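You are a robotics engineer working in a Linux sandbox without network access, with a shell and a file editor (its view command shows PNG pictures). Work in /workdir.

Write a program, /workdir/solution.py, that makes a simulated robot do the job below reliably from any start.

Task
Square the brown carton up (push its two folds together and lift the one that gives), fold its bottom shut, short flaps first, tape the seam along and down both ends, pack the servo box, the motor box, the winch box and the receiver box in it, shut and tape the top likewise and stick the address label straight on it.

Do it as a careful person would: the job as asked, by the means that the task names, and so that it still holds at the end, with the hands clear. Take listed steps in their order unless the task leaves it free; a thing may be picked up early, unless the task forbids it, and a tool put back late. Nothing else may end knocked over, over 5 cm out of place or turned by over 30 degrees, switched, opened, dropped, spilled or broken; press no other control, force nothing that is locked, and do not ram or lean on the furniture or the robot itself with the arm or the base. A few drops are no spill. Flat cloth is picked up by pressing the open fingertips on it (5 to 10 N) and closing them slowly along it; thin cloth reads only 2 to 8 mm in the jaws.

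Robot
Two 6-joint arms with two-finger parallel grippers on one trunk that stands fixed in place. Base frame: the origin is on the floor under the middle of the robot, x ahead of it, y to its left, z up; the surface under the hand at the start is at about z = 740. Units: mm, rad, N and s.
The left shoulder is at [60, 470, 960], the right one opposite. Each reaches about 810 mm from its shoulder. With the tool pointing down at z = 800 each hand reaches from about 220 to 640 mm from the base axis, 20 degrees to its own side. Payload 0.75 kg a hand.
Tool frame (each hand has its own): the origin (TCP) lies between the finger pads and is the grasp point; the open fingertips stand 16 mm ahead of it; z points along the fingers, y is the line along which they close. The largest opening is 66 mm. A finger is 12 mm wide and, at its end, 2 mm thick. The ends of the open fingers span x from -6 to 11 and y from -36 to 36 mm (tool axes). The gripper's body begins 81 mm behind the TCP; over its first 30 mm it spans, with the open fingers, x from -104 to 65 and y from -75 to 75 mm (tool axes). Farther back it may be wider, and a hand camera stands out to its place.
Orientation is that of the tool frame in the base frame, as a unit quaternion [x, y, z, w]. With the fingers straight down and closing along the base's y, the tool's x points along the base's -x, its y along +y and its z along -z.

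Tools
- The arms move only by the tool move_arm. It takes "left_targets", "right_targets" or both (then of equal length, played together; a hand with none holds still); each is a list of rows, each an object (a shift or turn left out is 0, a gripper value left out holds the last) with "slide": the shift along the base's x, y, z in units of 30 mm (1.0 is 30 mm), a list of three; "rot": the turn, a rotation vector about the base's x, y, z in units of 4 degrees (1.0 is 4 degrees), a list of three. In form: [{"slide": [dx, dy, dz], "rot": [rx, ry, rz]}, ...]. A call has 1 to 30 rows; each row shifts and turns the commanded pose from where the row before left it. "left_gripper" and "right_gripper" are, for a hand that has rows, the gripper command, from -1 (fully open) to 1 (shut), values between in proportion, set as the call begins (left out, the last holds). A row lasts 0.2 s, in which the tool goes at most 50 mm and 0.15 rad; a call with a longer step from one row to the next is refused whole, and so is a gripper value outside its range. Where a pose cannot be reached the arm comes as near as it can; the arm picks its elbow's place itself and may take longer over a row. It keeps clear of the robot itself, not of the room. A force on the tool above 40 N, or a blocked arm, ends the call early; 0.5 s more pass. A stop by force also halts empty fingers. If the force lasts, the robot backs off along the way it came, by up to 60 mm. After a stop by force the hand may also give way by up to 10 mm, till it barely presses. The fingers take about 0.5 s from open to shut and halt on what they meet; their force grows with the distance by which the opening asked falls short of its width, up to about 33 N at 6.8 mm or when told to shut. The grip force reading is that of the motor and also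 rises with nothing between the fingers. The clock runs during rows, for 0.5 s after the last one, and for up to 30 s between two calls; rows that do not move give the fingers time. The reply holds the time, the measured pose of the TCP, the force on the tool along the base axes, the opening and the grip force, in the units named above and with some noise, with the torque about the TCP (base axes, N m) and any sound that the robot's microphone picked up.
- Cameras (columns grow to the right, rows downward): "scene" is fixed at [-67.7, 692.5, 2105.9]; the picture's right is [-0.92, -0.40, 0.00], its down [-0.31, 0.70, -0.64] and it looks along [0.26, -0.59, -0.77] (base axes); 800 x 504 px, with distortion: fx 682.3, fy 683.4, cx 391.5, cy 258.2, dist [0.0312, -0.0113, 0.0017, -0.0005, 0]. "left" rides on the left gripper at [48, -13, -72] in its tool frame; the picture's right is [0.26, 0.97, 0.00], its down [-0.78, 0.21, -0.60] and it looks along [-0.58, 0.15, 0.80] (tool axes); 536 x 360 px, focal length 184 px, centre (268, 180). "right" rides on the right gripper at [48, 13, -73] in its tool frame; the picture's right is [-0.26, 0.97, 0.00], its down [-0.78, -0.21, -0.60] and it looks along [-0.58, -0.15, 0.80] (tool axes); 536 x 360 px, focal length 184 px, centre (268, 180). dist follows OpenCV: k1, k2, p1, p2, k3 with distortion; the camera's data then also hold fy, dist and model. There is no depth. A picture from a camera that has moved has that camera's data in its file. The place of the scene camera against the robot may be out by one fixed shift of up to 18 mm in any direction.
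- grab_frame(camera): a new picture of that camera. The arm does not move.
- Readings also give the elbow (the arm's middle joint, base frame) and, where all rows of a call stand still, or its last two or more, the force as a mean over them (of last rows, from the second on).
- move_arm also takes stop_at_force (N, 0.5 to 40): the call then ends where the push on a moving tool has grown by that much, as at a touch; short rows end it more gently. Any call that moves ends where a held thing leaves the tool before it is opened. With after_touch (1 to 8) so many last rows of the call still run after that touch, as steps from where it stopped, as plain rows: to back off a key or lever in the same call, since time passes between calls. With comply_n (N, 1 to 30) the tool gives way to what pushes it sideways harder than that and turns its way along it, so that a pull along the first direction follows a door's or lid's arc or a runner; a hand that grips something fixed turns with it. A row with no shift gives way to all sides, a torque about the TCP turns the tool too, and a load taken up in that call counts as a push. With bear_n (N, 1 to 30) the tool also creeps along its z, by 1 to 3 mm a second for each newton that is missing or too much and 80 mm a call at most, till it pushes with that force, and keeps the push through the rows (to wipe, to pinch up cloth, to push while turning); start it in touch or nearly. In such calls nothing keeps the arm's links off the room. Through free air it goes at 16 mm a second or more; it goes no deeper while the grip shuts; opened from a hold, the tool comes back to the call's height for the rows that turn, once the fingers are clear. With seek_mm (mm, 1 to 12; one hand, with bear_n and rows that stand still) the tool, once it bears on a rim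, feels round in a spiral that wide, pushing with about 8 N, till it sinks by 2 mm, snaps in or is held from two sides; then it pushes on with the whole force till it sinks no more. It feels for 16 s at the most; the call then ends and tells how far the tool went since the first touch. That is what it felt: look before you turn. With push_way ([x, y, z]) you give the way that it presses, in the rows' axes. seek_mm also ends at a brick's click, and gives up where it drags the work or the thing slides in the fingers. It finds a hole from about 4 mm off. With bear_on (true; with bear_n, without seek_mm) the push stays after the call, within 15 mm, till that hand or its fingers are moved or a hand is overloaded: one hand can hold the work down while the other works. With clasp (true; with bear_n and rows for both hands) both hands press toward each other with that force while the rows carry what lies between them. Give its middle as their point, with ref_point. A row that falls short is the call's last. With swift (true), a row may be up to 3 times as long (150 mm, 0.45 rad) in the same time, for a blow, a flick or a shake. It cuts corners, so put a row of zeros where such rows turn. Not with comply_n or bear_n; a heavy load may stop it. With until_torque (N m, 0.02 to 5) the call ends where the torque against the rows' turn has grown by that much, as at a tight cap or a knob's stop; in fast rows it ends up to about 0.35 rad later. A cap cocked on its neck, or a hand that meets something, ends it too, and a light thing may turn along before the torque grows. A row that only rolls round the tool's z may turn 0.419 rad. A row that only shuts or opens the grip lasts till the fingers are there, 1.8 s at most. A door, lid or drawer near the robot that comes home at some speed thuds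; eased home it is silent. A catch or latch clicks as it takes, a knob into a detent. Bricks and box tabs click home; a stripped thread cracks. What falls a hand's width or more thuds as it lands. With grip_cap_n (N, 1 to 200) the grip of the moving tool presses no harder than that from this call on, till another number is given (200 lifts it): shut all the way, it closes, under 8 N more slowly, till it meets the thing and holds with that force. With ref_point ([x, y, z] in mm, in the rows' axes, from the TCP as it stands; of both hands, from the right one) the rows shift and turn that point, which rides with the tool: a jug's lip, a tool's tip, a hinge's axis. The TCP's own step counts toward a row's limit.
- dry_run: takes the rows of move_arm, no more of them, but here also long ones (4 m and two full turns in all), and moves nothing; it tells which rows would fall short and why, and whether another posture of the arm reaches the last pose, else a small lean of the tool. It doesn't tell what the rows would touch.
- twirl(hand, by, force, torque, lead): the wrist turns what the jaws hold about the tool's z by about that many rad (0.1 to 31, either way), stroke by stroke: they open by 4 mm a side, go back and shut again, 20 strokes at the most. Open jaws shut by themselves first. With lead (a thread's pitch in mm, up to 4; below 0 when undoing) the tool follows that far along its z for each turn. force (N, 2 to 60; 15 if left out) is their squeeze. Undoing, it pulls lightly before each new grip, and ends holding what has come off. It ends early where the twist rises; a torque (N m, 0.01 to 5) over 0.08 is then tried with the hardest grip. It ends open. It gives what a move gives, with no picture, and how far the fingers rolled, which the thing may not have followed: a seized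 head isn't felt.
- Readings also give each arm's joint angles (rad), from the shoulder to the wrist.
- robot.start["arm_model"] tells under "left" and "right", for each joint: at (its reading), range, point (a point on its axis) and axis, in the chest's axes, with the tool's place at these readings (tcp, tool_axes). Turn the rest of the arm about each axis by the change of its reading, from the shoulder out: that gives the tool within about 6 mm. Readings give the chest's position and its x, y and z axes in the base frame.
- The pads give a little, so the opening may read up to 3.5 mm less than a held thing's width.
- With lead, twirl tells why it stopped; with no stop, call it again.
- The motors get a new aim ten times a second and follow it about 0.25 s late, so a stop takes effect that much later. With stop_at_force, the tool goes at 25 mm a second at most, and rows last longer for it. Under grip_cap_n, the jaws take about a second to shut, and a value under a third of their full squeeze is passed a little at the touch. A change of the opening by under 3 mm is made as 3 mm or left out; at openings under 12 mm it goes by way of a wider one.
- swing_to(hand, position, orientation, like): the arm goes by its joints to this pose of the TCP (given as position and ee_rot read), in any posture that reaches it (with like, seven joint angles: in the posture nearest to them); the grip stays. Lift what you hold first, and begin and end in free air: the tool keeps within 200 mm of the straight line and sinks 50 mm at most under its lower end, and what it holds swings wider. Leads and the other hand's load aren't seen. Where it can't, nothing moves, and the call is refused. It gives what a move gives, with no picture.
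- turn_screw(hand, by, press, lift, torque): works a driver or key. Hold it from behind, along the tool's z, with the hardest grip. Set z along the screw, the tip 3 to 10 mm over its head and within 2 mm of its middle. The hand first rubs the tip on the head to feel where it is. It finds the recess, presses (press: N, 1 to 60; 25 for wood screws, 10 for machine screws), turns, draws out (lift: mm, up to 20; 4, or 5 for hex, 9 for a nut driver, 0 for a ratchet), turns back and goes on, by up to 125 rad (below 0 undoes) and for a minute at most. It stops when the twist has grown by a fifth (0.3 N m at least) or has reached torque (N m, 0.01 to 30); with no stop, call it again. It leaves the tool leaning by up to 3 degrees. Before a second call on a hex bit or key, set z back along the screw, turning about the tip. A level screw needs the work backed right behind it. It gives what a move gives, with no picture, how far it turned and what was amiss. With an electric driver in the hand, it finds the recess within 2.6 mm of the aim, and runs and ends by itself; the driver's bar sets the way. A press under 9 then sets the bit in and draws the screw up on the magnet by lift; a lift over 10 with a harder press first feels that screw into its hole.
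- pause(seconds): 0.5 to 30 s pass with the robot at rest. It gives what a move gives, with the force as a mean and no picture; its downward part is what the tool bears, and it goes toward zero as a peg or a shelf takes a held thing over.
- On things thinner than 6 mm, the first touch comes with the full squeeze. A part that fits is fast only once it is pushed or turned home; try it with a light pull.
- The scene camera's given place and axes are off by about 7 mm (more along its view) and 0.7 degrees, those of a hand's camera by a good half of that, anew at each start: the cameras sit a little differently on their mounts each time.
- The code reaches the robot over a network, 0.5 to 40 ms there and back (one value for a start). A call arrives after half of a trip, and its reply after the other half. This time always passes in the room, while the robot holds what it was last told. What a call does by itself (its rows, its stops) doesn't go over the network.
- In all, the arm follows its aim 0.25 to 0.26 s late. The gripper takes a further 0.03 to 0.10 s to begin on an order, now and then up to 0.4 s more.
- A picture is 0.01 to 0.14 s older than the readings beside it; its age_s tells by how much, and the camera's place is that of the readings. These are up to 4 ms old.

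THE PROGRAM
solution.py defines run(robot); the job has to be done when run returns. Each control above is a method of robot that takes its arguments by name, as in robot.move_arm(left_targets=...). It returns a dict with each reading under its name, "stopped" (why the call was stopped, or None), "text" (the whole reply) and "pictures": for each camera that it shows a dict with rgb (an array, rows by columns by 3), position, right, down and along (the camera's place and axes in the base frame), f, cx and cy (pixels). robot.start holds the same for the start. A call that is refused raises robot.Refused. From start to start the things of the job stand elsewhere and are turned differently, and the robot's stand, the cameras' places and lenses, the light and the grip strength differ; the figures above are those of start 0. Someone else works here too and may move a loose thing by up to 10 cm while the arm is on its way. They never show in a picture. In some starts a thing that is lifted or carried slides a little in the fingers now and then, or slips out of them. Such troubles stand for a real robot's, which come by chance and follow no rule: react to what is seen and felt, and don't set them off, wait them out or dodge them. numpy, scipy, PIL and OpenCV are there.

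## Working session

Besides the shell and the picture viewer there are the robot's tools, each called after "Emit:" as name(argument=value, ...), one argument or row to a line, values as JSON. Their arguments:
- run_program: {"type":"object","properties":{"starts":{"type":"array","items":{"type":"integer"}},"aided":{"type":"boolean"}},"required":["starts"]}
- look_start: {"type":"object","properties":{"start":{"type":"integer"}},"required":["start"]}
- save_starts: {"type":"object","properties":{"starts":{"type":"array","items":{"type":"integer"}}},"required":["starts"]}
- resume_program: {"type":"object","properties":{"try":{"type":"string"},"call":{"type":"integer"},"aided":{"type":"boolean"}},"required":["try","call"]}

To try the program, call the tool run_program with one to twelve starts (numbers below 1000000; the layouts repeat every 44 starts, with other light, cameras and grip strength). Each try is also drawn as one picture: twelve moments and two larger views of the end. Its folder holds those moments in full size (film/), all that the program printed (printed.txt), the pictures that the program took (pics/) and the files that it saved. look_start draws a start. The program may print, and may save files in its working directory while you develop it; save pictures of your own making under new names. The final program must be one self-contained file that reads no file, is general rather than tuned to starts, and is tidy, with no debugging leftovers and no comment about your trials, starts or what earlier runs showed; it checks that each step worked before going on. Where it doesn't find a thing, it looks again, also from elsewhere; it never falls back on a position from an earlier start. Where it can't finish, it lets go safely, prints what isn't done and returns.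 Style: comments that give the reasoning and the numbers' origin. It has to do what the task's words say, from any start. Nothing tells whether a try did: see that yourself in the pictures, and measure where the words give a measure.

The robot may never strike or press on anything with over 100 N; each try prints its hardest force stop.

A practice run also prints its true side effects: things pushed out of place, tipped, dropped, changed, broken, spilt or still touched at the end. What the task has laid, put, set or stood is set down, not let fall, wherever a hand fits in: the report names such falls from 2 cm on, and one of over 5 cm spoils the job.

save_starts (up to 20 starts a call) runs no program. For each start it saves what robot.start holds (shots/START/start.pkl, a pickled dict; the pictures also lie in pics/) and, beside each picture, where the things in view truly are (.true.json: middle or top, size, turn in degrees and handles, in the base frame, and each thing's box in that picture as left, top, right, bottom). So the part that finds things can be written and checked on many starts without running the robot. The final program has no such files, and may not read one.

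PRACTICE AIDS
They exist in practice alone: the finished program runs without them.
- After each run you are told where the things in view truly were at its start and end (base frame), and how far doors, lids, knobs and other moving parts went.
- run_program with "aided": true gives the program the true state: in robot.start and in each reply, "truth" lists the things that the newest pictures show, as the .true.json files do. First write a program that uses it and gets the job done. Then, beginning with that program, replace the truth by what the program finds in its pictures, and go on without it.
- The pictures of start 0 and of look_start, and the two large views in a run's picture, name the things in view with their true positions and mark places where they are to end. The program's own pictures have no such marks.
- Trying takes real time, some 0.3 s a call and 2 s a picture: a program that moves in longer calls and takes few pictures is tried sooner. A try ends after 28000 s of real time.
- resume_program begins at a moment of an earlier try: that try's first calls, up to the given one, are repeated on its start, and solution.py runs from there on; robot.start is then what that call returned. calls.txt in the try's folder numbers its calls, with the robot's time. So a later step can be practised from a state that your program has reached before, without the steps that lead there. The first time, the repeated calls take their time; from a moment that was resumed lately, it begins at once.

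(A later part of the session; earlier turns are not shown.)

```bash
cd /workdir && cat src/p1_geom.py src/p2_arm.py
```

```text
from collections import Counter, namedtuple
from copy import copy
from functools import lru_cache
from itertools import product

import numpy as np
import cv2
from scipy.spatial import ConvexHull
from scipy.spatial.transform import Rotation as Rot

# ---------------------------------------------------------------- geometry

TABLE = 740.0
X, Y, Z = np.eye(3)
RAD = np.pi / 180


def vec(*a):
    return np.array(a, float)


def unit(v):
    v = np.asarray(v, float)
    return v / np.linalg.norm(v)


def rx(a):
    c, s = np.cos(a), np.sin(a)
    return np.array([[1, 0, 0], [0, c, -s], [0, s, c]])


def ry(a):
    c, s = np.cos(a), np.sin(a)
    return np.array([[c, 0, s], [0, 1, 0], [-s, 0, c]])


def rz(a):
    c, s = np.cos(a), np.sin(a)
    return np.array([[c, -s, 0], [s, c, 0], [0, 0, 1]])


def turn(w):
    return cv2.Rodrigues(np.asarray(w, float))[0]


def turn_of(R):
    return Rot.from_matrix(R).as_rotvec()


def frame(z, x=None, y=None):
    """Axes with z as given and x (or y) as near as can be to the hint."""
    z = unit(z)
    if x is not None:
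        x = unit(x - z * np.dot(x, z))
        return np.column_stack([x, np.cross(z, x), z])
    y = unit(y - z * np.dot(y, z))
    return np.column_stack([np.cross(y, z), y, z])


class Pose:
    """A rigid placement: pose @ pose composes, pose(points) carries points over."""

    def __init__(self, p=(0, 0, 0), R=None):
        self.p = np.array(p, float)
        self.R = np.eye(3) if R is None else np.array(R, float)

    def __call__(self, points):
        return np.asarray(points, float) @ self.R.T + self.p

    def __matmul__(self, other):
        return Pose(self(other.p), self.R @ other.R)

    def inv(self):
        return Pose(-self.R.T @ self.p, self.R.T)

    def local(self, points):
        return (np.asarray(points, float) - self.p) @ self.R

    def shifted(self, d):
        return Pose(self.p + d, self.R)

    def toward(self, other, t):
        return Pose(self.p + t * (other.p - self.p), turn(t * turn_of(other.R @ self.R.T)) @ self.R)

    def gap(self, other):
        return np.linalg.norm(other.p - self.p), np.linalg.norm(turn_of(other.R @ self.R.T))

    @property
    def yaw(self):
        return np.arctan2(self.R[1, 0], self.R[0, 0])


def nudge(x):
    """A small motion from three shifts in mm and three turns in degrees."""
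    return Pose(x[:3], turn(x[3:6] * RAD))


def placed(point, R, at):
    """The pose with axes R whose own point `point` lies at `at`."""
    return Pose(np.asarray(at, float) - R @ np.asarray(point, float), R)


DOWN = frame(-Z, x=-X)
TIP = vec(2, 0, 16)     # the middle between the fingertips, in the tool frame


def lean(toward, tilt, roll):
    """Tool axes: tilted from straight down toward a bearing, in degrees. Roll 0 has the camera below."""
    return rz(toward * RAD) @ ry(-tilt * RAD) @ DOWN @ rz(roll * RAD)


def leans(towards, tilts, rolls, axes=np.eye(3)):
    return [axes @ lean(*angles) for angles in product(towards, tilts, rolls)]

# ---------------------------------------------------------------- the arms' kinematics

SIDE = {'left': 1, 'right': -1}
# Links and joint ranges as in robot.start["arm_model"], without its fixed third joint.
UPPER, FORE, HAND = vec(60, 0, 300), 300.0, 200.0
Q_LOW = vec(-3.054, -1.815, 0.035, -3.054, -1.832, -3.054)
Q_HIGH = vec(3.054, 1.221, 3.106, 3.054, 2.199, 3.054)


def joint_room(q):
    return min((q - Q_LOW).min(), (Q_HIGH - q).min())


class Links:
    """How an arm's six joint angles place its tool; the left arm mirrors the right."""

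    def __init__(self, hand, error=Pose()):
        self.hand, self.side = hand, SIDE[hand]
        self.shoulder = Pose((60, 470 * self.side, 960)) @ error

    def chain(self, q):
        """Tool pose, elbow and wrist."""
        m = -self.side
        R = self.shoulder.R @ rz(m * q[0]) @ ry(q[1])
        elbow = self.shoulder.p + R @ UPPER
        R = R @ ry(q[2])
        wrist = elbow + R[:, 2] * FORE
        R = R @ rz(m * q[3]) @ ry(q[4]) @ rz(m * q[5])
        return Pose(wrist + R[:, 2] * HAND, R), elbow, wrist

    def forward(self, q):
        return self.chain(q)[0]

    def slack(self, pose):
        """By how many mm the arm is short of full stretch at a tool pose."""
        return np.linalg.norm(UPPER) + FORE - np.linalg.norm(pose.p - pose.R[:, 2] * HAND - self.shoulder.p)

    def inverse(self, pose):
        """Both wrist postures for a tool pose."""
        m = -self.side
        d = self.shoulder.local(pose.p - pose.R[:, 2] * HAND)
        upper, r = np.linalg.norm(UPPER), np.linalg.norm(d)
        bend = np.arccos(np.clip((r * r - upper ** 2 - FORE ** 2) / (2 * upper * FORE), -1, 1))
        crank = np.arctan2(UPPER[0], UPPER[2])
        yaw = np.arctan2(d[1], d[0])
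        q2 = (np.arctan2(np.hypot(d[0], d[1]), d[2]) - crank
              - np.arctan2(FORE * np.sin(bend), upper + FORE * np.cos(bend)))
        M = (self.shoulder.R @ rz(yaw) @ ry(q2 + bend + crank)).T @ pose.R
        return [vec(m * yaw, q2, bend + crank, m * np.arctan2(s * M[1, 2], s * M[0, 2]),
                    s * np.arccos(np.clip(M[2, 2], -1, 1)), m * np.arctan2(s * M[2, 1], -s * M[2, 0]))
                for s in (1, -1)]

    def follow(self, pose, near):
        """The posture for a pose that lies next to `near`, with the rolls unwrapped."""
        both = [near + (q - near + np.pi) % (2 * np.pi) - np.pi for q in self.inverse(pose)]
        return min(both, key=lambda q: np.abs(q - near).sum())

    def postures(self, pose):
        """The postures that reach a pose with some room to the joints' stops."""
        return [q for q in self.inverse(pose) if joint_room(q) > 0.1] if self.slack(pose) > 4 else []

    def traced(self, q, poses):
        """The postures along poses, starting next to q; None if the arm cannot follow them."""
        track = []
        for pose in poses:
            before, q = q, self.follow(pose, q)
            if self.slack(pose) < 3 or joint_room(q) < 0.06 or (track and np.abs(q - before).max() > 0.9):
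                return None
            track.append(q)
        return track

    def jacobian(self, q):
        """How the fingertips move (mm) for a radian of each joint."""
        here = self.forward(q)(TIP)
        return np.array([self.forward(q + 1e-4 * e)(TIP) - here for e in np.eye(6)]) / 1e-4

# ---------------------------------------------------------------- moving

class Trouble(Exception):
    """A step cannot be done or did not work."""


# Friction lets each joint trail its aim by about this much. The aim is led by the same amount in
# the way the joint moves; a little too small a lead converges, too large a one would hunt.
LEAD = vec(0.2, 1.0, 0.75, 0.12, 0.38, 0.15) * RAD
STIFF = vec(215, 215, 215, 80, 165, 80)      # N m a radian
OPEN = 66.0


@lru_cache(maxsize=None)
def hand_balls(width):
    """The gripper as balls (x, y, z, radius) in the tool frame, from its data and its pictures."""
    balls = []
    for s in (1, -1):
        for z, half_x, r, gap in ((14.5, 4, 1.5, 0), (8, 5, 3, 0), (-3, 7, 4.5, 1), (-14, 8, 6.5, 2),
                                  (-27, 10, 9, 3), (-42, 14, 11, 4), (-56, 17, 11, 5), (-70, 14, 11, 5)):
            balls += [(2 + x, s * (width / 2 + gap + r), z, r) for x in (-half_x, half_x)]
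    balls += [(x, y, -91, 13) for x in (-12, 12) for y in np.linspace(-64, 64, 7)]       # rail
    balls += [(52, y, -82, 15) for y in (-12, 12)]                                       # camera
    balls += [(-45, 0, -128, 14)] + [(x, y, z, 17) for x, z in ((-70, -128), (-88, -118)) for y in (-9, 9)]
    balls += [(0, 0, z, 30) for z in (-125, -160, -195)]                                 # wrist
    return np.array(balls, float)


class Arm(Links):
    def __init__(self, hand):
        super().__init__(hand)
        self.told = Links(hand)        # the arm as the robot takes it to be
        self.offset = np.zeros(6)      # true joint angle minus its reading
        self.lag = np.zeros(6)         # aim minus reading
        self.goal = None               # the true pose last asked for
        self.asked = OPEN              # the opening last asked for
        self.load = None               # balls round what it holds, in the tool frame

    def correct(self, errors):
        """Takes in the errors of its six readings (degrees) and of its shoulder's pose."""
        self.offset, self.shoulder = errors[:6] * RAD, self.told.shoulder @ nudge(errors[6:])
        return self

    def bare(self):
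        """The arm as it stands now, without its load."""
        arm = copy(self)
        arm.load = None
        return arm

    def read(self, reply):
        self.q = np.array(reply[self.hand + '_joint angles'])[[0, 1, 3, 4, 5, 6]]
        self.width = reply[self.hand + '_gripper_width']

    @property
    def joints(self):
        return self.q + self.offset

    @property
    def pose(self):
        return self.forward(self.joints)

    def balls(self, q=None):
        """Hand, load and links as balls in the base frame."""
        tool, elbow, wrist = self.chain(self.joints if q is None else q)
        own = hand_balls(round(self.width))
        own = own if self.load is None else np.vstack([own, self.load])
        t = np.linspace(0.1, 1, 7)[:, None]
        links = np.vstack([wrist + t * (elbow - wrist), elbow + t[:5] * (self.shoulder.p - elbow)])
        return np.vstack([np.column_stack([tool(own[:, :3]), own[:, 3]]), np.column_stack([links, [42.0] * len(links)])])

    def braced(self, pose, force, standing=False):
        """What to ask of the soft arm so that it is at `pose` while its tips push with `force`.

        While the arm stands, friction carries the load on its three pitch joints.
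        """
        q = self.follow(pose, self.joints)
        give = self.jacobian(q) @ force / 1000 / STIFF
        return self.forward(q + give * (vec(1, 0, 0, 1, 0, 1) if standing else 1))


class Body:
    """Both arms, commanded in true poses."""

    def __init__(self, robot):
        self.robot = robot
        self.left, self.right = self.arms = Arm('left'), Arm('right')
        self.take(robot.start)
        for arm in self.arms:
            arm.goal = arm.pose

    def take(self, reply):
        self.reply = reply
        for arm in self.arms:
            arm.read(reply)

    def other(self, arm):
        return self.right if arm is self.left else self.left

    def play(self, tracks, press=(), unled=(), grips=None, rest=0, **options):
        """Runs one pose or posture a row for each arm in `tracks`; tells why it stopped, or None.

        An arm in `press` is meant to be held back by something, so its lag is taken as real. For
        a free arm any lag beyond the friction is a drift or a load, and is made up for.
        """
        count = max(len(t) for t in tracks.values())
        for first in range(0, count, 30 - rest):
            call, aims = dict(options), {}
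            for arm, track in tracks.items():
                q, lag = arm.q, arm.lag
                before = arm.told.forward(q + lag)
                rows = []
                for k in range(first, min(first + 30 - rest, count)):
                    to = track[min(k, len(track) - 1)]
                    arm.goal = to if isinstance(to, Pose) else arm.forward(to)
                    step = (arm.follow(to, q + arm.offset) if isinstance(to, Pose) else to) - arm.offset - q
                    q = q + step
                    lag = np.clip(lag + 8 * step, -LEAD, LEAD) * (arm not in unled)
                    aim = arm.told.forward(q + lag)
                    slide, rot = aim.p - before.p, turn_of(aim.R @ before.R.T)
                    # A row may go 50 mm and 0.15 rad; what is left over goes into the next one.
                    part = min(1, 49 / (np.linalg.norm(slide) + 1e-9), 0.147 / (np.linalg.norm(rot) + 1e-9))
                    before = before.toward(aim, part)
                    rows.append({'slide': (part * slide / 30).tolist(), 'rot': (part * rot / (4 * RAD)).tolist()})
                aims[arm] = arm.told.follow(before, q)
                call[arm.hand + '_targets'] = rows + [{'slide': [0, 0, 0]}] * rest
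            for arm, width in (grips or {}).items():
                arm.asked = width
                call[arm.hand + '_gripper'] = float(np.clip(1 - 2 * width / OPEN, -1, 1))
            self.take(self.robot.move_arm(**call))
            stopped = self.reply['stopped']
            for arm, aim in aims.items():
                lag = aim - arm.q
                arm.lag = np.zeros(6) if stopped else lag if arm in press else np.clip(lag, -LEAD, LEAD)
                if stopped:
                    arm.goal = arm.pose
            if stopped:
                return stopped
        return None

    def move(self, paths, step=30.0, **options):
        """Straight pieces through the given poses, the arms keeping time with each other."""
        tracks = {arm: [] for arm in paths}
        at = {arm: arm.goal if arm in options.get('press', ()) else arm.pose for arm in paths}
        for k in range(max(len(p) for p in paths.values())):
            to = {arm: path[min(k, len(path) - 1)] for arm, path in paths.items()}
            gaps = [at[arm].gap(to[arm]) for arm in paths]
            n = int(np.ceil(max(1, *[max(d / step, a / min(0.12, step / 150)) for d, a in gaps])))
            for arm in paths:
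                tracks[arm] += [at[arm].toward(to[arm], (i + 1) / n) for i in range(n)]
            at = to
        return self.play(tracks, **options)

    def go(self, arm, *path, within=None, **options):
        """Moves one arm; with `within` it then corrects till it is that near (mm)."""
        stopped = self.move({arm: path}, **options)
        for _ in range(4 if within else 0):
            d, a = arm.pose.gap(path[-1])
            if stopped or (d < within and a < within / 150):
                break
            stopped = self.move({arm: [path[-1]]})
        return stopped

    def carry(self, arm, path, within=2, **options):
        """Moves a hand that holds something."""
        if self.go(arm, *path, within=within, **options):
            raise Trouble('the %s hand was stopped or lost its hold' % arm.hand)

    def push(self, arm, path, **options):
        """Moves one arm against something that holds it back."""
        if self.move({arm: path}, press=[arm], **options):
            raise Trouble('the %s hand was stopped' % arm.hand)

    def hands(self, widths, **options):
        """Sets the openings while the arms stand still."""
        call = {}
        for arm, width in widths.items():
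            if width != arm.asked or options:
                arm.asked = width
                call[arm.hand + '_targets'] = [{'slide': [0, 0, 0]}] * 3
                call[arm.hand + '_gripper'] = float(np.clip(1 - 2 * width / OPEN, -1, 1))
        if call:
            self.take(self.robot.move_arm(**call, **options))

    def grip(self, arm, width, **options):
        self.hands({arm: width}, **options)
        return arm.width
```

```bash
cd /workdir && cat src/p3_room.py src/p4_plan.py
```

```text
# ---------------------------------------------------------------- what is in the way

class Block:
    """A box: pose of its middle and its half sizes."""

    def __init__(self, pose, size):
        self.pose, self.half = pose, np.asarray(size, float) / 2


def span(pose, low, high):
    """The block between two corners given in `pose`."""
    low, high = np.asarray(low, float), np.asarray(high, float)
    return Block(pose @ Pose((low + high) / 2), np.abs(high - low))


class Blocks:
    """Many blocks, asked at once."""

    def __init__(self, blocks):
        self.R = np.array([b.pose.R for b in blocks])
        self.p = np.array([b.pose.p @ b.pose.R for b in blocks])[:, None]
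        self.half = np.array([b.half for b in blocks])[:, None]

    def clearance(self, balls):
        d = np.abs(balls[:, :3] @ self.R - self.p) - self.half
        return (np.sqrt((np.maximum(d, 0) ** 2).sum(-1)) + np.minimum(d.max(-1), 0) - balls[:, 3]).min()


def apart(a, b):
    return (np.linalg.norm(a[:, None, :3] - b[None, :, :3], axis=2) - a[:, None, 3] - b[None, :, 3]).min()


# ---------------------------------------------------------------- the carton

# Sizes between the creases, measured on the pictures. The carton's frame has its origin in the
# middle of the front wall's outer face; x runs from the bottom to the top, y along the wall to the
# left, z toward the back wall. Lying flat or squared up, its axes are about the robot's.
LONG, WIDE, HIGH, FLAP, CARD = 240.0, 170.0, 101.0, 85.0, 4.0
WALLS = ('front', 'left', 'back', 'right')


class Carton:
    """Its pose, the angle between front and left wall, and how far each flap is folded in."""

    def __init__(self, pose, shear=np.pi / 2, folds=None):
        self.pose, self.shear, self.folds = pose, shear, dict(folds or {})

    @staticmethod
    def standing(place, yaw, up, shear=np.pi / 2, folds=None):
        """On the table with the end `up` uppermost; at yaw 0 its left wall is on the left."""
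        way = 1 if up == 'bottom' else -1
        foot = HIGH / 2 + (FLAP if up == 'bottom' else CARD)
        R = rz(yaw) @ ry(way * np.pi / 2)
        return Carton(placed(Carton(Pose(), shear).middle + X * way * foot, R, vec(*place[:2], TABLE)), shear, folds)

    @property
    def middle(self):
        return self.pose([0, -WIDE / 2 * np.cos(self.shear), WIDE / 2 * np.sin(self.shear) + CARD / 2])

    @property
    def yaw(self):
        return np.arctan2(-self.pose.R[0, 1], self.pose.R[1, 1])

    @property
    def up(self):
        """The end that is uppermost, or None while it lies."""
        return None if abs(self.pose.R[2, 0]) < 0.7 else 'top' if self.pose.R[2, 0] > 0 else 'bottom'

    def swing_to(self, yaw):
        """The least turn to a yaw; the carton looks the same from the front and from behind."""
        return (yaw - self.yaw + np.pi / 2) % np.pi - np.pi / 2

    def near(self, place, yaw, mm, degrees):
        return np.linalg.norm(self.middle[:2] - place) < mm and abs(self.swing_to(yaw)) < degrees * RAD

    def moved(self, motion):
        return Carton(motion @ self.pose, self.shear, self.folds)

    def sheared(self, shear):
        """Lying, it keeps its lower wall; standing, its middle."""
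        other = Carton(self.pose, shear, self.folds)
        return other.moved(Pose(self.middle - other.middle)) if self.up else other

    @property
    def rim(self):
        """The middle of a standing carton's upper rim; x runs along the seam, away from the left arm."""
        along = self.pose.R[:, 1] * np.sign(self.pose.R[:, 1] @ vec(0.6, -0.8, 0))
        return Pose(self.middle + Z * HIGH / 2, frame(Z, x=along))

    def folded(self, folds):
        return Carton(self.pose, self.shear, {**self.folds, **folds})

    def plates(self):
        """Walls and flaps as name: (pose, length, height).

        A plate's y runs along its crease from the pose's origin, x away from it, z into the carton.
        """
        up = vec(0, -np.cos(self.shear), np.sin(self.shear)) * WIDE
        corners = [vec(0, -LONG / 2, CARD / 2), vec(0, LONG / 2, CARD / 2)]
        corners += [corners[1] + up, corners[0] + up]
        plates = {}
        for k, wall in enumerate(WALLS):
            a, b = corners[k], corners[(k + 1) % 4]
            length, short = (WIDE, True) if k % 2 else (LONG, False)
            along = (b - a) / length
            middle = self.pose @ Pose((a + b) / 2, np.column_stack([X, along, vec(0, -along[2], along[1])]))
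            plates[wall] = middle @ Pose((-HIGH / 2, 0, 0)), length, HIGH
            for end, R in (('top', np.eye(3)), ('bottom', rz(np.pi))):
                crease = Pose(R[:, 0] * (HIGH / 2 - CARD * short), R @ ry(-self.folds.get((wall, end), 0.0)))
                plates[wall, end] = middle @ crease, length - 5, FLAP
        return plates

    def plate(self, name):
        return self.plates()[name][0]

    @property
    def upper_flaps(self):
        """In the order of folding: the short ones on the left and right, then the long ones at the rim's +y and -y."""
        inward, R = {wall: self.plate(wall).R[:, 2] for wall in WALLS}, self.rim.R
        return [(max(WALLS, key=lambda wall: inward[wall] @ way), self.up) for way in (R[:, 0], -R[:, 0], -R[:, 1], R[:, 1])]

    @property
    def loose_flaps(self):
        """The upper flaps that no other one lies on."""
        flaps = self.upper_flaps if self.up else []
        return flaps[2:] if any(self.fold(flap) > 40 for flap in flaps[2:]) else flaps

    def fold(self, flap):
        """In degrees."""
        return self.folds.get(flap, 0) / RAD

    def blocks(self, without=()):
        return [span(pose, (0, -length / 2, -CARD / 2), (height, length / 2, CARD / 2))
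                for name, (pose, length, height) in self.plates().items() if name not in without]

# ---------------------------------------------------------------- finding a way

def between(poses, step=25.0):
    """The poses with more of them put in between."""
    out = [poses[0]]
    for a, b in zip(poses, poses[1:]):
        d, angle = a.gap(b)
        n = int(np.ceil(max(1, d / step, angle * 200 / step)))
        out += [a.toward(b, (i + 1) / n) for i in range(n)]
    return out


class Space:
    """How clear an arm's postures are of the things, the table and the other arm."""

    def __init__(self, body, arm, blocks):
        self.arm, self.other = arm, body.other(arm).balls()
        self.blocks = Blocks(list(blocks) + [span(Pose(), (-400, -1200, 600), (1400, 1200, TABLE))]
                             + [span(Pose(), (-400, -700, 600), (175, 700, 820))]
                             + [span(a.shoulder, (-100, -75, -250), (60, 75, -70)) for a in body.arms])

    def room(self, q):
        balls = self.arm.balls(q)
        return min(self.blocks.clearance(balls), apart(balls, self.other) - 10)

    def free(self, a, b, need):
        """Whether the straight way in the joints keeps the clearance that `need` asks for."""
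        n = int(np.abs(b - a) @ REACH / 18) + 2
        steps = (a + t * (b - a) for t in np.random.default_rng(0).permutation(np.linspace(0, 1, n)))
        return all(self.room(q) >= need(q) for q in steps)

    def way(self, a, b, margin):
        """Postures from a to b. Near ends that are tight themselves the margin is eased."""
        ends = [(q, self.room(q) - 1.5) for q in (a, b)]

        def need(q):
            return min([margin] + [r + 0.08 * max(0, np.abs(q - e) @ REACH - 30) for e, r in ends])

        rng = np.random.default_rng(1)
        trees = [[(a, None)], [(b, None)]]
        path = [a, b] if self.free(a, b, need) else None
        for k in range(2500):
            if path:
                break
            mine, theirs = trees[k % 2], trees[1 - k % 2]
            aim = mine[rng.integers(len(mine))][0] + rng.normal(size=6) * rng.choice([25, 60, 130]) / REACH
            if k % 3 == 0:
                here = self.arm.forward(mine[-1][0])
                aim = self.arm.follow(here.shifted(Z * rng.uniform(20, 120) - here.R[:, 2] * rng.uniform(0, 60)),
                             mine[-1][0])
            near = min(mine, key=lambda node: np.abs(node[0] - aim) @ REACH)
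            if joint_room(aim) < 0.1 or aim[4] * np.sign(a[4]) < 0.25 or not self.free(near[0], aim, need):
                continue
            mine.append((aim, near))
            meet = min(theirs, key=lambda node: np.abs(node[0] - aim) @ REACH)
            if self.free(aim, meet[0], need):
                halves = [[], []]
                for half, node in zip(halves, (mine[-1], meet)):
                    while node:
                        half.append(node[0])
                        node = node[1]
                path = (halves[0][::-1] + halves[1])[::1 if k % 2 == 0 else -1]
        if not path:
            raise Trouble('the %s arm finds no free way' % self.arm.hand)
        short = [0]
        while short[-1] < len(path) - 1:
            i = short[-1]
            short.append(next(j for j in range(len(path) - 1, i, -1)
                              if j == i + 1 or self.free(path[i], path[j], need)))
        return [path[i] for i in short]

    def gate(self, a, b, margin):
        """A posture between a and b with room to swing the wrist through straight."""
        level = a[4] / (a[4] - b[4])
        for lift in (0, 0.25, 0.5):
            for t in sorted(np.linspace(0, 1, 7), key=lambda t: abs(t - level)):
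                ends = [a + t * (b - a) - vec(0, lift, 0, 0, 0, 0) for _ in range(2)]
                ends[0][4], ends[1][4] = 0.35 * np.sign(a[4]), 0.35 * np.sign(b[4])
                if joint_room(ends[0]) > 0.1 and self.free(*ends, lambda q: margin + 10):
                    return ends[0]
        raise Trouble('the %s arm has no room to turn its wrist over' % self.arm.hand)


# About how far the hand's parts go, in mm, for a radian of each joint.
REACH = vec(550, 550, 450, 180, 250, 110)


def swing(body, arm, way, step=35.0):
    """Moves the arm through these postures, straight in its joints."""
    track = []
    for a, b in zip(way, way[1:]):
        poses = [arm.forward(a + t * (b - a)) for t in np.linspace(0, 1, 9)]
        d, angle = np.max([p.gap(n) for p, n in zip(poses, poses[1:])], axis=0) * 8
        n = int(np.ceil(max(1, d / step, angle * 280 / step, np.abs(b - a).max() * 250 / step)))
        track += [a + (b - a) * (i + 1) / n for i in range(n)]
    if body.play({arm: track}):
        raise Trouble('the %s arm met something on its way' % arm.hand)


def retreat(body, arm, *shifts, step=18.0):
    """Takes the fingertips away by these steps. Where the wrist would come straight or to a stop, it is kept stiff."""
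    way = [arm.joints]
    for shift in shifts:
        n = int(np.linalg.norm(shift) / 20) + 1
        for _ in range(n):
            before = way[-1]
            aim = arm.forward(before).shifted(shift / n)
            q = arm.follow(aim, before)
            if (q[4] * np.sign(before[4]) < min(0.3, abs(before[4])) or joint_room(q) < min(0.08, joint_room(before))
                    or arm.slack(aim) < 8):
                q = before.copy()
                for _ in range(5):
                    J = arm.jacobian(q)[:3]
                    q[:3] += np.linalg.solve(J @ J.T + 900 * np.eye(3), J @ (aim(TIP) - arm.forward(q)(TIP)))
            way.append(q)
    swing(body, arm, way, step + 3)


def travel(body, arm, goal, blocks, margin=22.0, within=None, step=35.0):
    """Takes the arm round the things to a posture, or to a pose in the nearest posture."""
    if isinstance(goal, Pose):
        choice = arm.postures(goal)
        if not choice:
            raise Trouble('the %s arm cannot reach its place' % arm.hand)
        goal = min(choice, key=lambda q: np.abs(q - arm.joints) @ REACH)
    space = Space(body, arm, blocks)

    # Next to a straight wrist the tool's poses do not tell the two rolls apart. So the wrist goes
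    # through straight in a call of its own, with nothing else moving, and the outcome is checked.
    for attempt in range(4):
        if arm.joints[4] * goal[4] > 0:
            break
        if attempt == 3:
            raise Trouble('the %s wrist does not turn over' % arm.hand)
        swing(body, arm, space.way(arm.joints, space.gate(arm.joints, goal, margin), margin), step)
        swing(body, arm, [arm.joints, arm.joints * vec(1, 1, 1, 1, -1, 1)], step)
    swing(body, arm, space.way(arm.joints, goal, margin), step)
    if within:
        end = arm.forward(goal)
        if max(np.multiply(arm.pose.gap(end), (1, 150))) > within:
            body.go(arm, end, within=within)


Plan = namedtuple('Plan', 'arm path posture room')


def choose(body, arm, options, blocks, work=(), beyond=(), enough=15.0, step=30.0):
    """The best of several lists of poses, with the posture to begin it in and its clearance.

    `blocks` must be kept clear of all along; `work` is what the fingers are meant to touch, so only
    the rest of the hand must keep clear of it, and only in the first two poses. Poses `beyond`
    the path's end need only be within reach.
    """
    space = Space(body, arm, blocks)
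    work = Blocks(work) if work else None
    best = None
    for poses in options:
        for q in arm.postures(poses[0]):
            dense = between(poses, step)
            track = arm.traced(q, dense)
            if not track or not arm.traced(track[-1], between([poses[-1], *beyond], step)):
                continue
            # Soft joints track badly at full stretch, next to a stop and with a straight wrist.
            score = -np.abs(q - arm.joints) @ REACH / 700
            score -= max(0, 35 - min(arm.slack(p) for p in poses)) / 4
            score -= max(0, 0.3 - min(joint_room(t) for t in track)) * 25
            score -= max(0, 0.4 - min(abs(t[4]) for t in track)) * 50
            room = enough
            for k, t in enumerate(track):
                if best and score + room < best[0]:
                    break
                balls = arm.balls(t)
                body_balls = balls[balls[:, 3] > 6]
                room = min(room, space.blocks.clearance(body_balls), apart(balls, space.other) - 5)
                if work and k <= len(between(poses[:2], step)) - 1:
                    room = min(room, work.clearance(balls[balls[:, 3] > 11.5]))
            if not best or score + room > best[0]:
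                best = score + room, Plan(arm, poses, q, room)
    if not best:
        raise Trouble('the %s arm has no posture for its next step' % arm.hand)
    return best[1]


def possible(plan, cases):
    """What `plan` gives for those cases that it can deal with."""
    found = []
    for case in cases:
        try:
            found.append(plan(case))
        except Trouble as trouble:
            last = trouble
    if not found:
        raise last
    return found
```

```bash
cd /workdir && sed -n 1,380p src/p8_steps.py
```

```text
# ---------------------------------------------------------------- places for the work

TURNING_YAW = 10 * RAD       # its ends then point at the two hands
WORK_YAW = 52 * RAD          # the left hand can then hold the carton while the gun goes down either end
PACKING_YAW = 85 * RAD


def work_place(job):
    """Where the carton is shut: as near to the left arm as board and feeder allow.

    It keeps as far from the table's edge as the board does, and 30 mm from the robot's stand. The
    hand must fit beside the gun.
    """
    room, (x, y, _) = Blocks(job.room(without=GOODS)), job.home['board'].p
    x = max(x + 5, 352)
    for y in np.arange(min(y - 200, max(-140, job.home['tape gun'].p[1] + 270)), -400, -5):
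        K = Carton.standing((x, y), WORK_YAW, 'bottom').rim
        outline = [(*K([u * 124, v * 87, 0])[:2], z, 0) for u in (-1, 0, 1) for v in (-1, 0, 1) for z in (TABLE + 5, TABLE + 70)]
        if room.clearance(np.array(outline)) > 22:
            return vec(x, y)
    raise Trouble('there is no free place for the carton')


def tipping_place(job):
    """Unsquared, the carton is 300 mm long."""
    x, y = work_place(job)
    return vec(x, min(y, job.places['board'].p[1] - 290))


def turning_place(job):
    """With its ends toward the two arms, the carton keeps 40 mm from the board and leaves the hand room by the gun."""
    return vec(job.home['board'].p[0] + 40, min(job.places['board'].p[1] - 272, max(-115, job.places['tape gun'].p[1] + 300)))


def packing_place(job):
    """Side on and well to the right of the board, so that a box can be put down between the two."""
    return vec(job.home['board'].p[0] + 5, max(job.places['tape gun'].p[1] + 190, min(job.places['board'].p[1] - 370, -200)))


# ---------------------------------------------------------------- squaring the carton up

def under_fold(angle, lead, below):
    """A finger's place (y, z) under the right fold, which turns about the front wall's edge."""
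    return -LONG / 2 + lead - WIDE * np.cos(angle * RAD), WIDE * np.sin(angle * RAD) - below


def stand_at_folds(job, plans, places, enough):
    """Brings a hand to each fold, at the best of these places along them.

    The left fingertips stand on the table, or the carton would slip under them.
    """
    both = max(possible(plans, places), key=lambda both: min(enough, both[0].room, both[1].room))
    stop, path = job.confirm('carton', *map(job.enter, both))
    job.body.move({job.left: stop[1:], job.right: path[1:2]}, step=10)
    job.body.move({job.left: stop[1:], job.right: path[1:2]})
    return job.touch(job.left), path


@patient
def crack_carton(job, force, skew):
    """Pushes the flat carton's folds together and lifts the right one till the walls have given.

    The push opens it only by the 3 mm that its line lies above the lower creases. So the fingers
    stand upright, where they meet both layers, and rock through that.
    """
    body, left, right = job.body, job.left, job.right
    C = job.carton.pose
    way = C.R[:, 1]
    body.hands({left: 0, right: 0})
    # Angle of the walls, lean of the tool and push in N.
    steps = ((1.2, -2, force), (7, 6, force), (16, 8, 0.6 * force), (29, 8, 6), (42, 8, 2))

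    def plans(x):
        stops = [[placed(TIP, R, C([x, y, z])) for y, z in ((132, 35), (130, 5))]
                 for R in leans((-60, -75, -90), (12, 18, 24), (0, 150, 180, 210), C.R)]
        pushes = [[placed(TIP, C.R @ rx((across + skew) * RAD) @ ry(along * RAD) @ DOWN @ rz(roll),
                          C([np.clip(x, -34, 34), y, z]))
                   for across, (y, z) in [(-2, (-304, 30)), (-2, (-303, 5))]
                   + [(across, under_fold(a, 4, 1.5 + a / 6)) for a, across, _ in steps]]
                  for along in (0, -15, 15) for roll in (0, np.pi)]
        return job.plan(left, stops), job.plan(right, pushes)

    stop, path = stand_at_folds(job, plans, (-34, 0, -64, 34), 8)
    lift = Z * (job.touch(right).p[2] - path[1].p[2] + 5)
    # The left arm is not led: stretched out, it would read its own friction as a force of 25 N.
    body.move({left: [left.braced(stop, -way * s[2], standing=True) for s in steps],
               right: [right.braced(pose.shifted(lift), way * s[2]) for pose, s in zip(path[2:], steps)]},
              press=body.arms, unled=[left], step=4)
    body.move({left: [stop], right: [path[4].shifted(-way * 4), path[1].shifted(Z * 12), path[0].shifted(Z * 40)]}, step=9)
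    retreat(body, left, -90 * stop.R[:, 2])
    job.carton = job.carton.sheared(8 * RAD)


@patient
def open_carton(job):
    """Lifts the right fold of the cracked carton up and over, well past square."""
    body, left, right = job.body, job.left, job.right
    C, shear = job.carton.pose, job.carton.shear / RAD
    body.hands({left: 0, right: OPEN})
    first = under_fold(shear, -16, min(10, 3 * shear - 4))
    rise = [under_fold(a, 14, min(14, a)) for a in np.linspace(shear, 70, 7)]
    # Creases spring back to 0.4 of their largest fold. On the way over, the carton is slid to the
    # right, to keep its left wall off the goods.
    over = [under_fold(a, slid - CARD / np.sin(a * RAD) + 18 / np.tan(a * RAD), below)
            for a, slid, below in ((83, 10, 14), (95, 8, 15), (108, 5, 16), (134, -35, 20),
                                   (120, -35, 18), (105, -35, 16), (92, -35, 12), (90, -36, 2))]
    risen = Carton(C, 82 * RAD).blocks()

    def plans(x):
        stops = [[placed(TIP, R, C([x, y, z])) for y, z in ((134, 35), (130, 7))]
                 for R in leans((-75, -90, -105), (30, 35, 42), (30, 120, 150, 180, 210), C.R)]
        pushes = [[placed(TIP - Y * OPEN / 2 * np.sign(R[1, 1]), R, C([np.clip(x, -34, 34), y, z]))
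                   for y, z in [np.add(first, (-3, 35)), first] + rise + over]
                  for R in (C.R @ rx(20 * RAD) @ ry(along * RAD) @ DOWN @ rz(roll)
                            for along in (0, -15, 15) for roll in (0, np.pi))]
        return job.plan(left, stops, job.room() + risen), job.plan(right, pushes)

    stop, path = stand_at_folds(job, plans, (-34, 0, 34, -64, 64, -74), 10)
    body.push(right, path[2:10], step=6)
    # The other finger now presses on top, so that the table's friction can take the left hand's place.
    job.bear(right, 14)
    retreat(body, left, -50 * stop.R[:, 2], C.R @ vec(0, 120, 130))
    body.push(right, path[10:12], step=7, bear_n=10, push_way=[0, 0, -1])
    body.push(right, path[12:13], step=7)
    body.push(right, path[13:15], step=7)
    body.push(right, path[15:], step=3)
    retreat(body, right, C.R @ vec(0, -12, 12), Z * 60)
    job.carton = job.carton.sheared(77 * RAD).moved(Pose(-52 * C.R[:, 1]))


def tumbled(carton, edge, away, place, yaw, steps):
    """The carton as it tips `away` over an edge on the table, while it is dragged to a place and yaw.

    A step is the angle that it has tipped by and the part of the drag that is done.
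    """
    def moved(angle, part, shift):
        R = rz(part * carton.swing_to(yaw)) @ turn(np.cross(Z, away) * angle * RAD)
        return carton.moved(placed(edge, R, edge + part * shift))

    shift = np.r_[place - moved(90, 1, 0).middle[:2], 0]
    return [moved(angle, part, shift) for angle, part in steps]


def pinch_flaps(job, *arms):
    """A flap between the shut jaws reads 2 mm."""
    job.body.hands({arm: 0 for arm in arms})
    if min(arm.width for arm in arms) < 1:
        raise Trouble('a flap is not in the jaws')


def leave_flaps(job, *arms):
    job.body.hands({arm: 44 for arm in arms})
    job.body.move({arm: [arm.pose @ Pose((0, 0, -70))] for arm in arms}, step=20)


@patient
def tip_up(job, end, place, yaw):
    """Takes the lying carton by the upper flap of that end, and stands it on the other end."""
    body, right = job.body, job.right
    carton = job.carton
    away = carton.pose.R[:, 0] * (1 if end == 'bottom' else -1)
    low = Pose(vec(*carton.middle[:2], TABLE), frame(Z, x=away))
    edge = low([HIGH / 2 + (FLAP if end == 'bottom' else CARD), 0, 0])
    way = tumbled(carton, edge, low.R[:, 0], place, yaw, ((25, 0.05), (35, 0.3), (50, 0.75), (65, 1), (78, 1), (90, 1)))
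    # The flap is taken in line with the carton's weight. It is bent up, as the hand cannot lie level.
    crease = low @ Pose((-HIGH / 2, 0, WIDE * np.sin(carton.shear) + CARD / 2))
    paths = []
    for R in leans((0, 15, 30, 45, -15, -30), [90], (90, 270)):
        grip = Pose((-60, 0, 0), R)
        first = crease @ Pose(R=ry(27 * RAD)) @ grip
        paths.append([(first @ Pose((0, 0, -50))).shifted(-Z * 14), first.shifted(-Z * 14), first]
                     + [step.pose @ carton.pose.inv() @ crease @ grip for step in way])
    body.hands({right: 60})
    path, = job.confirm('carton', job.reach(right, paths))
    body.go(right, path[1], step=10, within=2)
    body.go(right, path[2], step=4, grips={right: 0}, rest=2)
    pinch_flaps(job, right)
    job.carton = Carton.standing(place, way[-1].yaw, end, job.carton.shear, carton.folds)
    body.carry(right, path[3:], step=12)
    leave_flaps(job, right)


def sliding(carton, place, yaw, shear):
    """The standing carton on its way to a place, yaw and shear."""
    middle, shift = carton.middle, np.r_[place - carton.middle[:2], 0]
    return [carton.sheared(carton.shear + t * (shear - carton.shear))
            .moved(placed(middle, rz(t * carton.swing_to(yaw)), middle + t * shift)) for t in (0, 0.33, 0.67, 1)]


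def flap_paths(way, flap, spot, skews, bent=0):
    """A hand's ways on to a spot of an upright flap, which it then bends outward, and on with the cartons of `way`."""
    paths = []
    for skew, face in product(skews, (Z, -Z)):
        grip = Pose((*spot, 0), frame(rz(skew * RAD) @ -X, y=face))
        poses = [carton.folded({flap: -bent * RAD}).plate(flap) @ grip for carton in way]
        over = Pose(way[0].plate(flap)(grip.p), poses[0].R)
        paths.append([over @ Pose((0, 0, spot[0] - FLAP - 32)), over] + poses)
    return paths


@patient
def square_up(job, place, yaw):
    """Each hand pinches a flap next to a blunt corner; they draw the carton square, and to its place.

    Only the table's friction keeps it square, so it must not slide again till the short flaps are in.
    """
    body, way = job.body, sliding(job.carton, place, yaw, 91 * RAD)
    short, _, _, long = job.carton.upper_flaps
    body.hands({arm: 50 for arm in body.arms})
    # The left hand cannot reach that far upright.
    right, left = job.confirm('carton', job.reach(job.right, flap_paths(way, long, (50, 82), (0, -15, 15))),
                              job.reach(job.left, flap_paths(way, short, (48, -46), (0, -12, 12), 25)))
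    body.go(job.right, right[1], step=12, within=2.5)
    body.go(job.left, left[1], step=12, within=3)
    body.move({job.left: left[2:3], job.right: right[2:3]}, step=7, grips=dict.fromkeys(body.arms, 0), rest=2)
    pinch_flaps(job, *body.arms)
    job.carton = way[-1].folded({short: -10 * RAD})
    body.move({job.left: left[3:], job.right: right[3:]}, step=6)
    body.move({job.left: left[-1:], job.right: right[-1:]})
    leave_flaps(job, *body.arms)


@patient
def shift_carton(job, place, yaw):
    """Slides the open, standing carton to a place, by a flap."""
    carton, right = job.carton, job.right
    way = sliding(carton, place, yaw, carton.shear)
    job.body.hands({right: 44})
    path, = job.confirm('carton', job.reach(right, [path for flap in carton.upper_flaps if carton.fold(flap) < 35
                                                    for path in flap_paths(way, flap, (60, 0), (0, -20, 20, -40, 40))]))
    job.body.go(right, path[1], step=12, within=2)
    pinch_flaps(job, right)
    job.carton = way[-1]
    job.body.carry(right, path[3:], step=12)
    leave_flaps(job, right)


# ---------------------------------------------------------------- folding an end shut

def on_short(side, angle, reach, along, off=3.0):
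    """A point `off` outside a short flap that is folded by `angle`, in the rim's frame."""
    c, s = np.cos(angle * RAD), np.sin(angle * RAD)
    return vec(side * (LONG / 2 - reach * s + off * c), along, -CARD + reach * c + off * s)


def on_long(side, angle, reach, along, off=3.0):
    c, s = np.cos(angle * RAD), np.sin(angle * RAD)
    return vec(along, side * (WIDE / 2 - reach * s + off * c), reach * c + off * s)


FOLDS = (0, 15, 30, 45, 60, 75, 91)
SPRUNG = 52 * RAD      # a long flap that is let go, with the short ones pressing up under it


@patient
def fold_shorts(job):
    """Pushes the short flaps against each other, and leaves the right jaws as a wedge between their edges.

    Every flap springs back when let go, and the carton slides at a touch. So each push has a
    counter-push, and each flap is held till the next one lies on it.
    """
    body, left, right = job.body, job.left, job.right
    K, shorts = job.carton.rim, job.carton.upper_flaps[:2]
    body.hands({left: 0, right: OPEN})
    # The line is as far from the first long flap as the hand's camera allows.
    line, paths = -9, []
    for tilt in (0, 15, 25):
        def pose(angle, point, finger):
            R = K.R @ rx(tilt * max(0, 1 - angle / 60) * RAD) @ frame(-Z, x=-Y)
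            return placed(TIP + Y * finger, R, K(point))
        paths.append([pose(0, on_short(1, 0, r, line, 30), -34) for r in (110, 68)]
                     + [pose(a, on_short(1, a, 68 + a / 15, line), -34) for a in FOLDS]
                     + [pose(90, (x, line, z), 0) for x, z in ((3, -6), (0, -15), (0, -23))])
    pushes = [[placed(TIP, R, K(on_short(-1, 0, 64, line, 45)))] + [placed(TIP, R, K(on_short(-1, a, 64 - a / 7, line))) for a in FOLDS]
              for R in leans((0, -12, -25), (45, 55, 65, 72), (0, 90, 180, 270), K.R)]
    wedge, push = job.confirm('carton', job.reach(right, paths), job.reach(left, pushes, job.room() + job.carton.blocks(shorts)))
    body.go(right, wedge[1], step=12, within=2)
    body.move({left: push[1:], right: wedge[2:-3]}, step=7)
    body.go(right, *wedge[-3:], step=5)
    retreat(body, left, K.R @ vec(-15, 0, 20), K.R @ vec(-90, 0, 40), step=14)
    job.carton = job.carton.folded({flap: np.pi / 2 for flap in shorts})


@patient
def fold_first_long(job):
    """The upper left finger folds the long flap on its side and stays on it; the lower one backs the wall."""
    body, left, right = job.body, job.left, job.right
    K, flap = job.carton.rim, job.carton.upper_flaps[2]
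    paths = []
    for x, R in product((-50, -65), leans((-90, -75, -60), (35, 45), (90, 270), K.R)):
        across = R[:, 1] * np.sign(R[2, 1]) * OPEN
        last = -across @ K.R[:, 1] - CARD
        # The finger slides down the flap as it folds it, so that its friction holds the carton back.
        points = [on_long(1, 0, 76, x, 40)] + [on_long(1, a, np.interp(a, (0, 52, 91), (76, last + 5, last)), x)
                                               for a in (0, 17, 35, 52, 64, 77, 91)]
        paths.append([placed(TIP, R, K(point) - across / 2) for point in points])
    body.hands({left: OPEN})
    push, = job.confirm('carton', job.reach(left, paths, job.room() + job.carton.blocks([flap])))
    for pose in push[1:5]:
        body.go(left, pose, step=7)
    # Half folded, the long flap already lies over the short ones' corners and holds them.
    if right.pose.p[2] < K.p[2] + 20:
        body.go(right, right.pose.shifted(Z * 140), step=15, grips={right: 56})
    body.push(left, push[5:], step=7)
    job.bear(left, 14)
    job.carton = job.carton.folded(dict.fromkeys(job.carton.upper_flaps[:3], np.pi / 2))


@patient
def fold_second_long(job):
    """The right hand folds the last flap, in line with the left finger at the wall, or the carton would turn."""
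    body, left, right = job.body, job.left, job.right
    K, (first, flap) = job.carton.rim, job.carton.upper_flaps[2:]
    x = max(-50, K.local(left.pose(TIP))[0])
    body.hands({right: 0})
    paths = [[placed(TIP, R, K(on_long(-1, 0, 70, x, 35)))] + [placed(TIP, R, K(on_long(-1, a, 70 - a / 9, x))) for a in FOLDS]
             for R in leans((90, 105, 120), (30, 42), (0, 90, 180, 270), K.R)]
    path, = job.confirm('carton', job.reach(right, paths, job.room() + job.carton.blocks([flap])))
    body.push(right, path[1:5], step=7)
    body.push(right, path[5:], step=7)
    job.bear(right, 10)
    retreat(body, left, K.R @ vec(0, 12, 30), K.R @ vec(0, 50, 50), step=12)
    job.carton = job.carton.folded({flap: np.pi / 2, first: np.pi / 2 if job.carton.up in job.taped else SPRUNG})


@patient
def hold_seam(job):
    """One left finger folds the first long flap down again; the other lands on the second one."""
    body, left, right = job.body, job.left, job.right
    K, flap = job.carton.rim, job.carton.upper_flaps[2]
    paths = []
    for R in leans((0, -12, -24), (35, 45, 55, 65), (0, 180), K.R):
        across = R[:, 1] * np.sign(R[:, 1] @ K.R[:, 1]) * 62
        x = -97 + across @ K.R[:, 0]
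        paths.append([placed(TIP, R, K(on_long(1, a, 56, x, 5)) - across / 2) for a in (20, 40, 56, 72, 90)])
    body.hands({left: 60})
    hold, = job.confirm('carton', job.reach(left, paths, job.room() + job.carton.blocks([flap])))
    body.push(left, hold[1:], step=7)
    job.bear(left, 16)
    if right.pose.p[2] < K.p[2] + 40:
        retreat(body, right, Z * 30, K.R @ vec(30, -30, 80))
    job.carton = job.carton.folded({flap: np.pi / 2})


def fold_shut(job):
    """Short flaps first, then the long ones; the left hand stays on the seam."""
    def check(free, *least):
        job.find('carton', [free])
        if any(job.carton.fold(flap) < angle for flap, angle in zip(job.carton.upper_flaps, least)):
            raise Trouble('a flap has not stayed down')

    folds = [job.carton.fold(flap) for flap in job.carton.upper_flaps]
    if folds[2] < 35:
        fold_shorts(job)
        check(job.left, 70, 70)
    if min(folds[2:]) < 80:
        fold_first_long(job)
        check(job.right, 60, 60, 75)
        fold_second_long(job)
        check(job.left, 60, 60, 35, 75)
    hold_seam(job)
    check(job.right, 60, 60, 80, 80)


# ---------------------------------------------------------------- taping

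ROLLER = vec(141.5, -50.5, 0)
GUN_BALLS = np.array([(x, -18, 0, 22) for x in (-135, -100, -65, -30)]
                     + [(40, 7, 0, 58), (100, -40, 0, 30), (135, -45, 0, 28)], float)
# It is held at the root of its handle, next to its weight, where it does not swivel in the jaws.
GUN_GRIP = Pose((-45, -18.5, -2), DOWN @ rz(np.pi))


def within_roll(arm, grip):
    """The wrist's roll has a gap just where the gun's grip falls; a thing that is taken askew turns into line."""
    grips = [Pose(grip.p, rz(askew * RAD) @ grip.R) for askew in (0, 4, -4, 8, -8, 12, -12)]
    return next((g for g in grips if arm.postures(g) and arm.postures(g.shifted(Z * 70))), grip)
```

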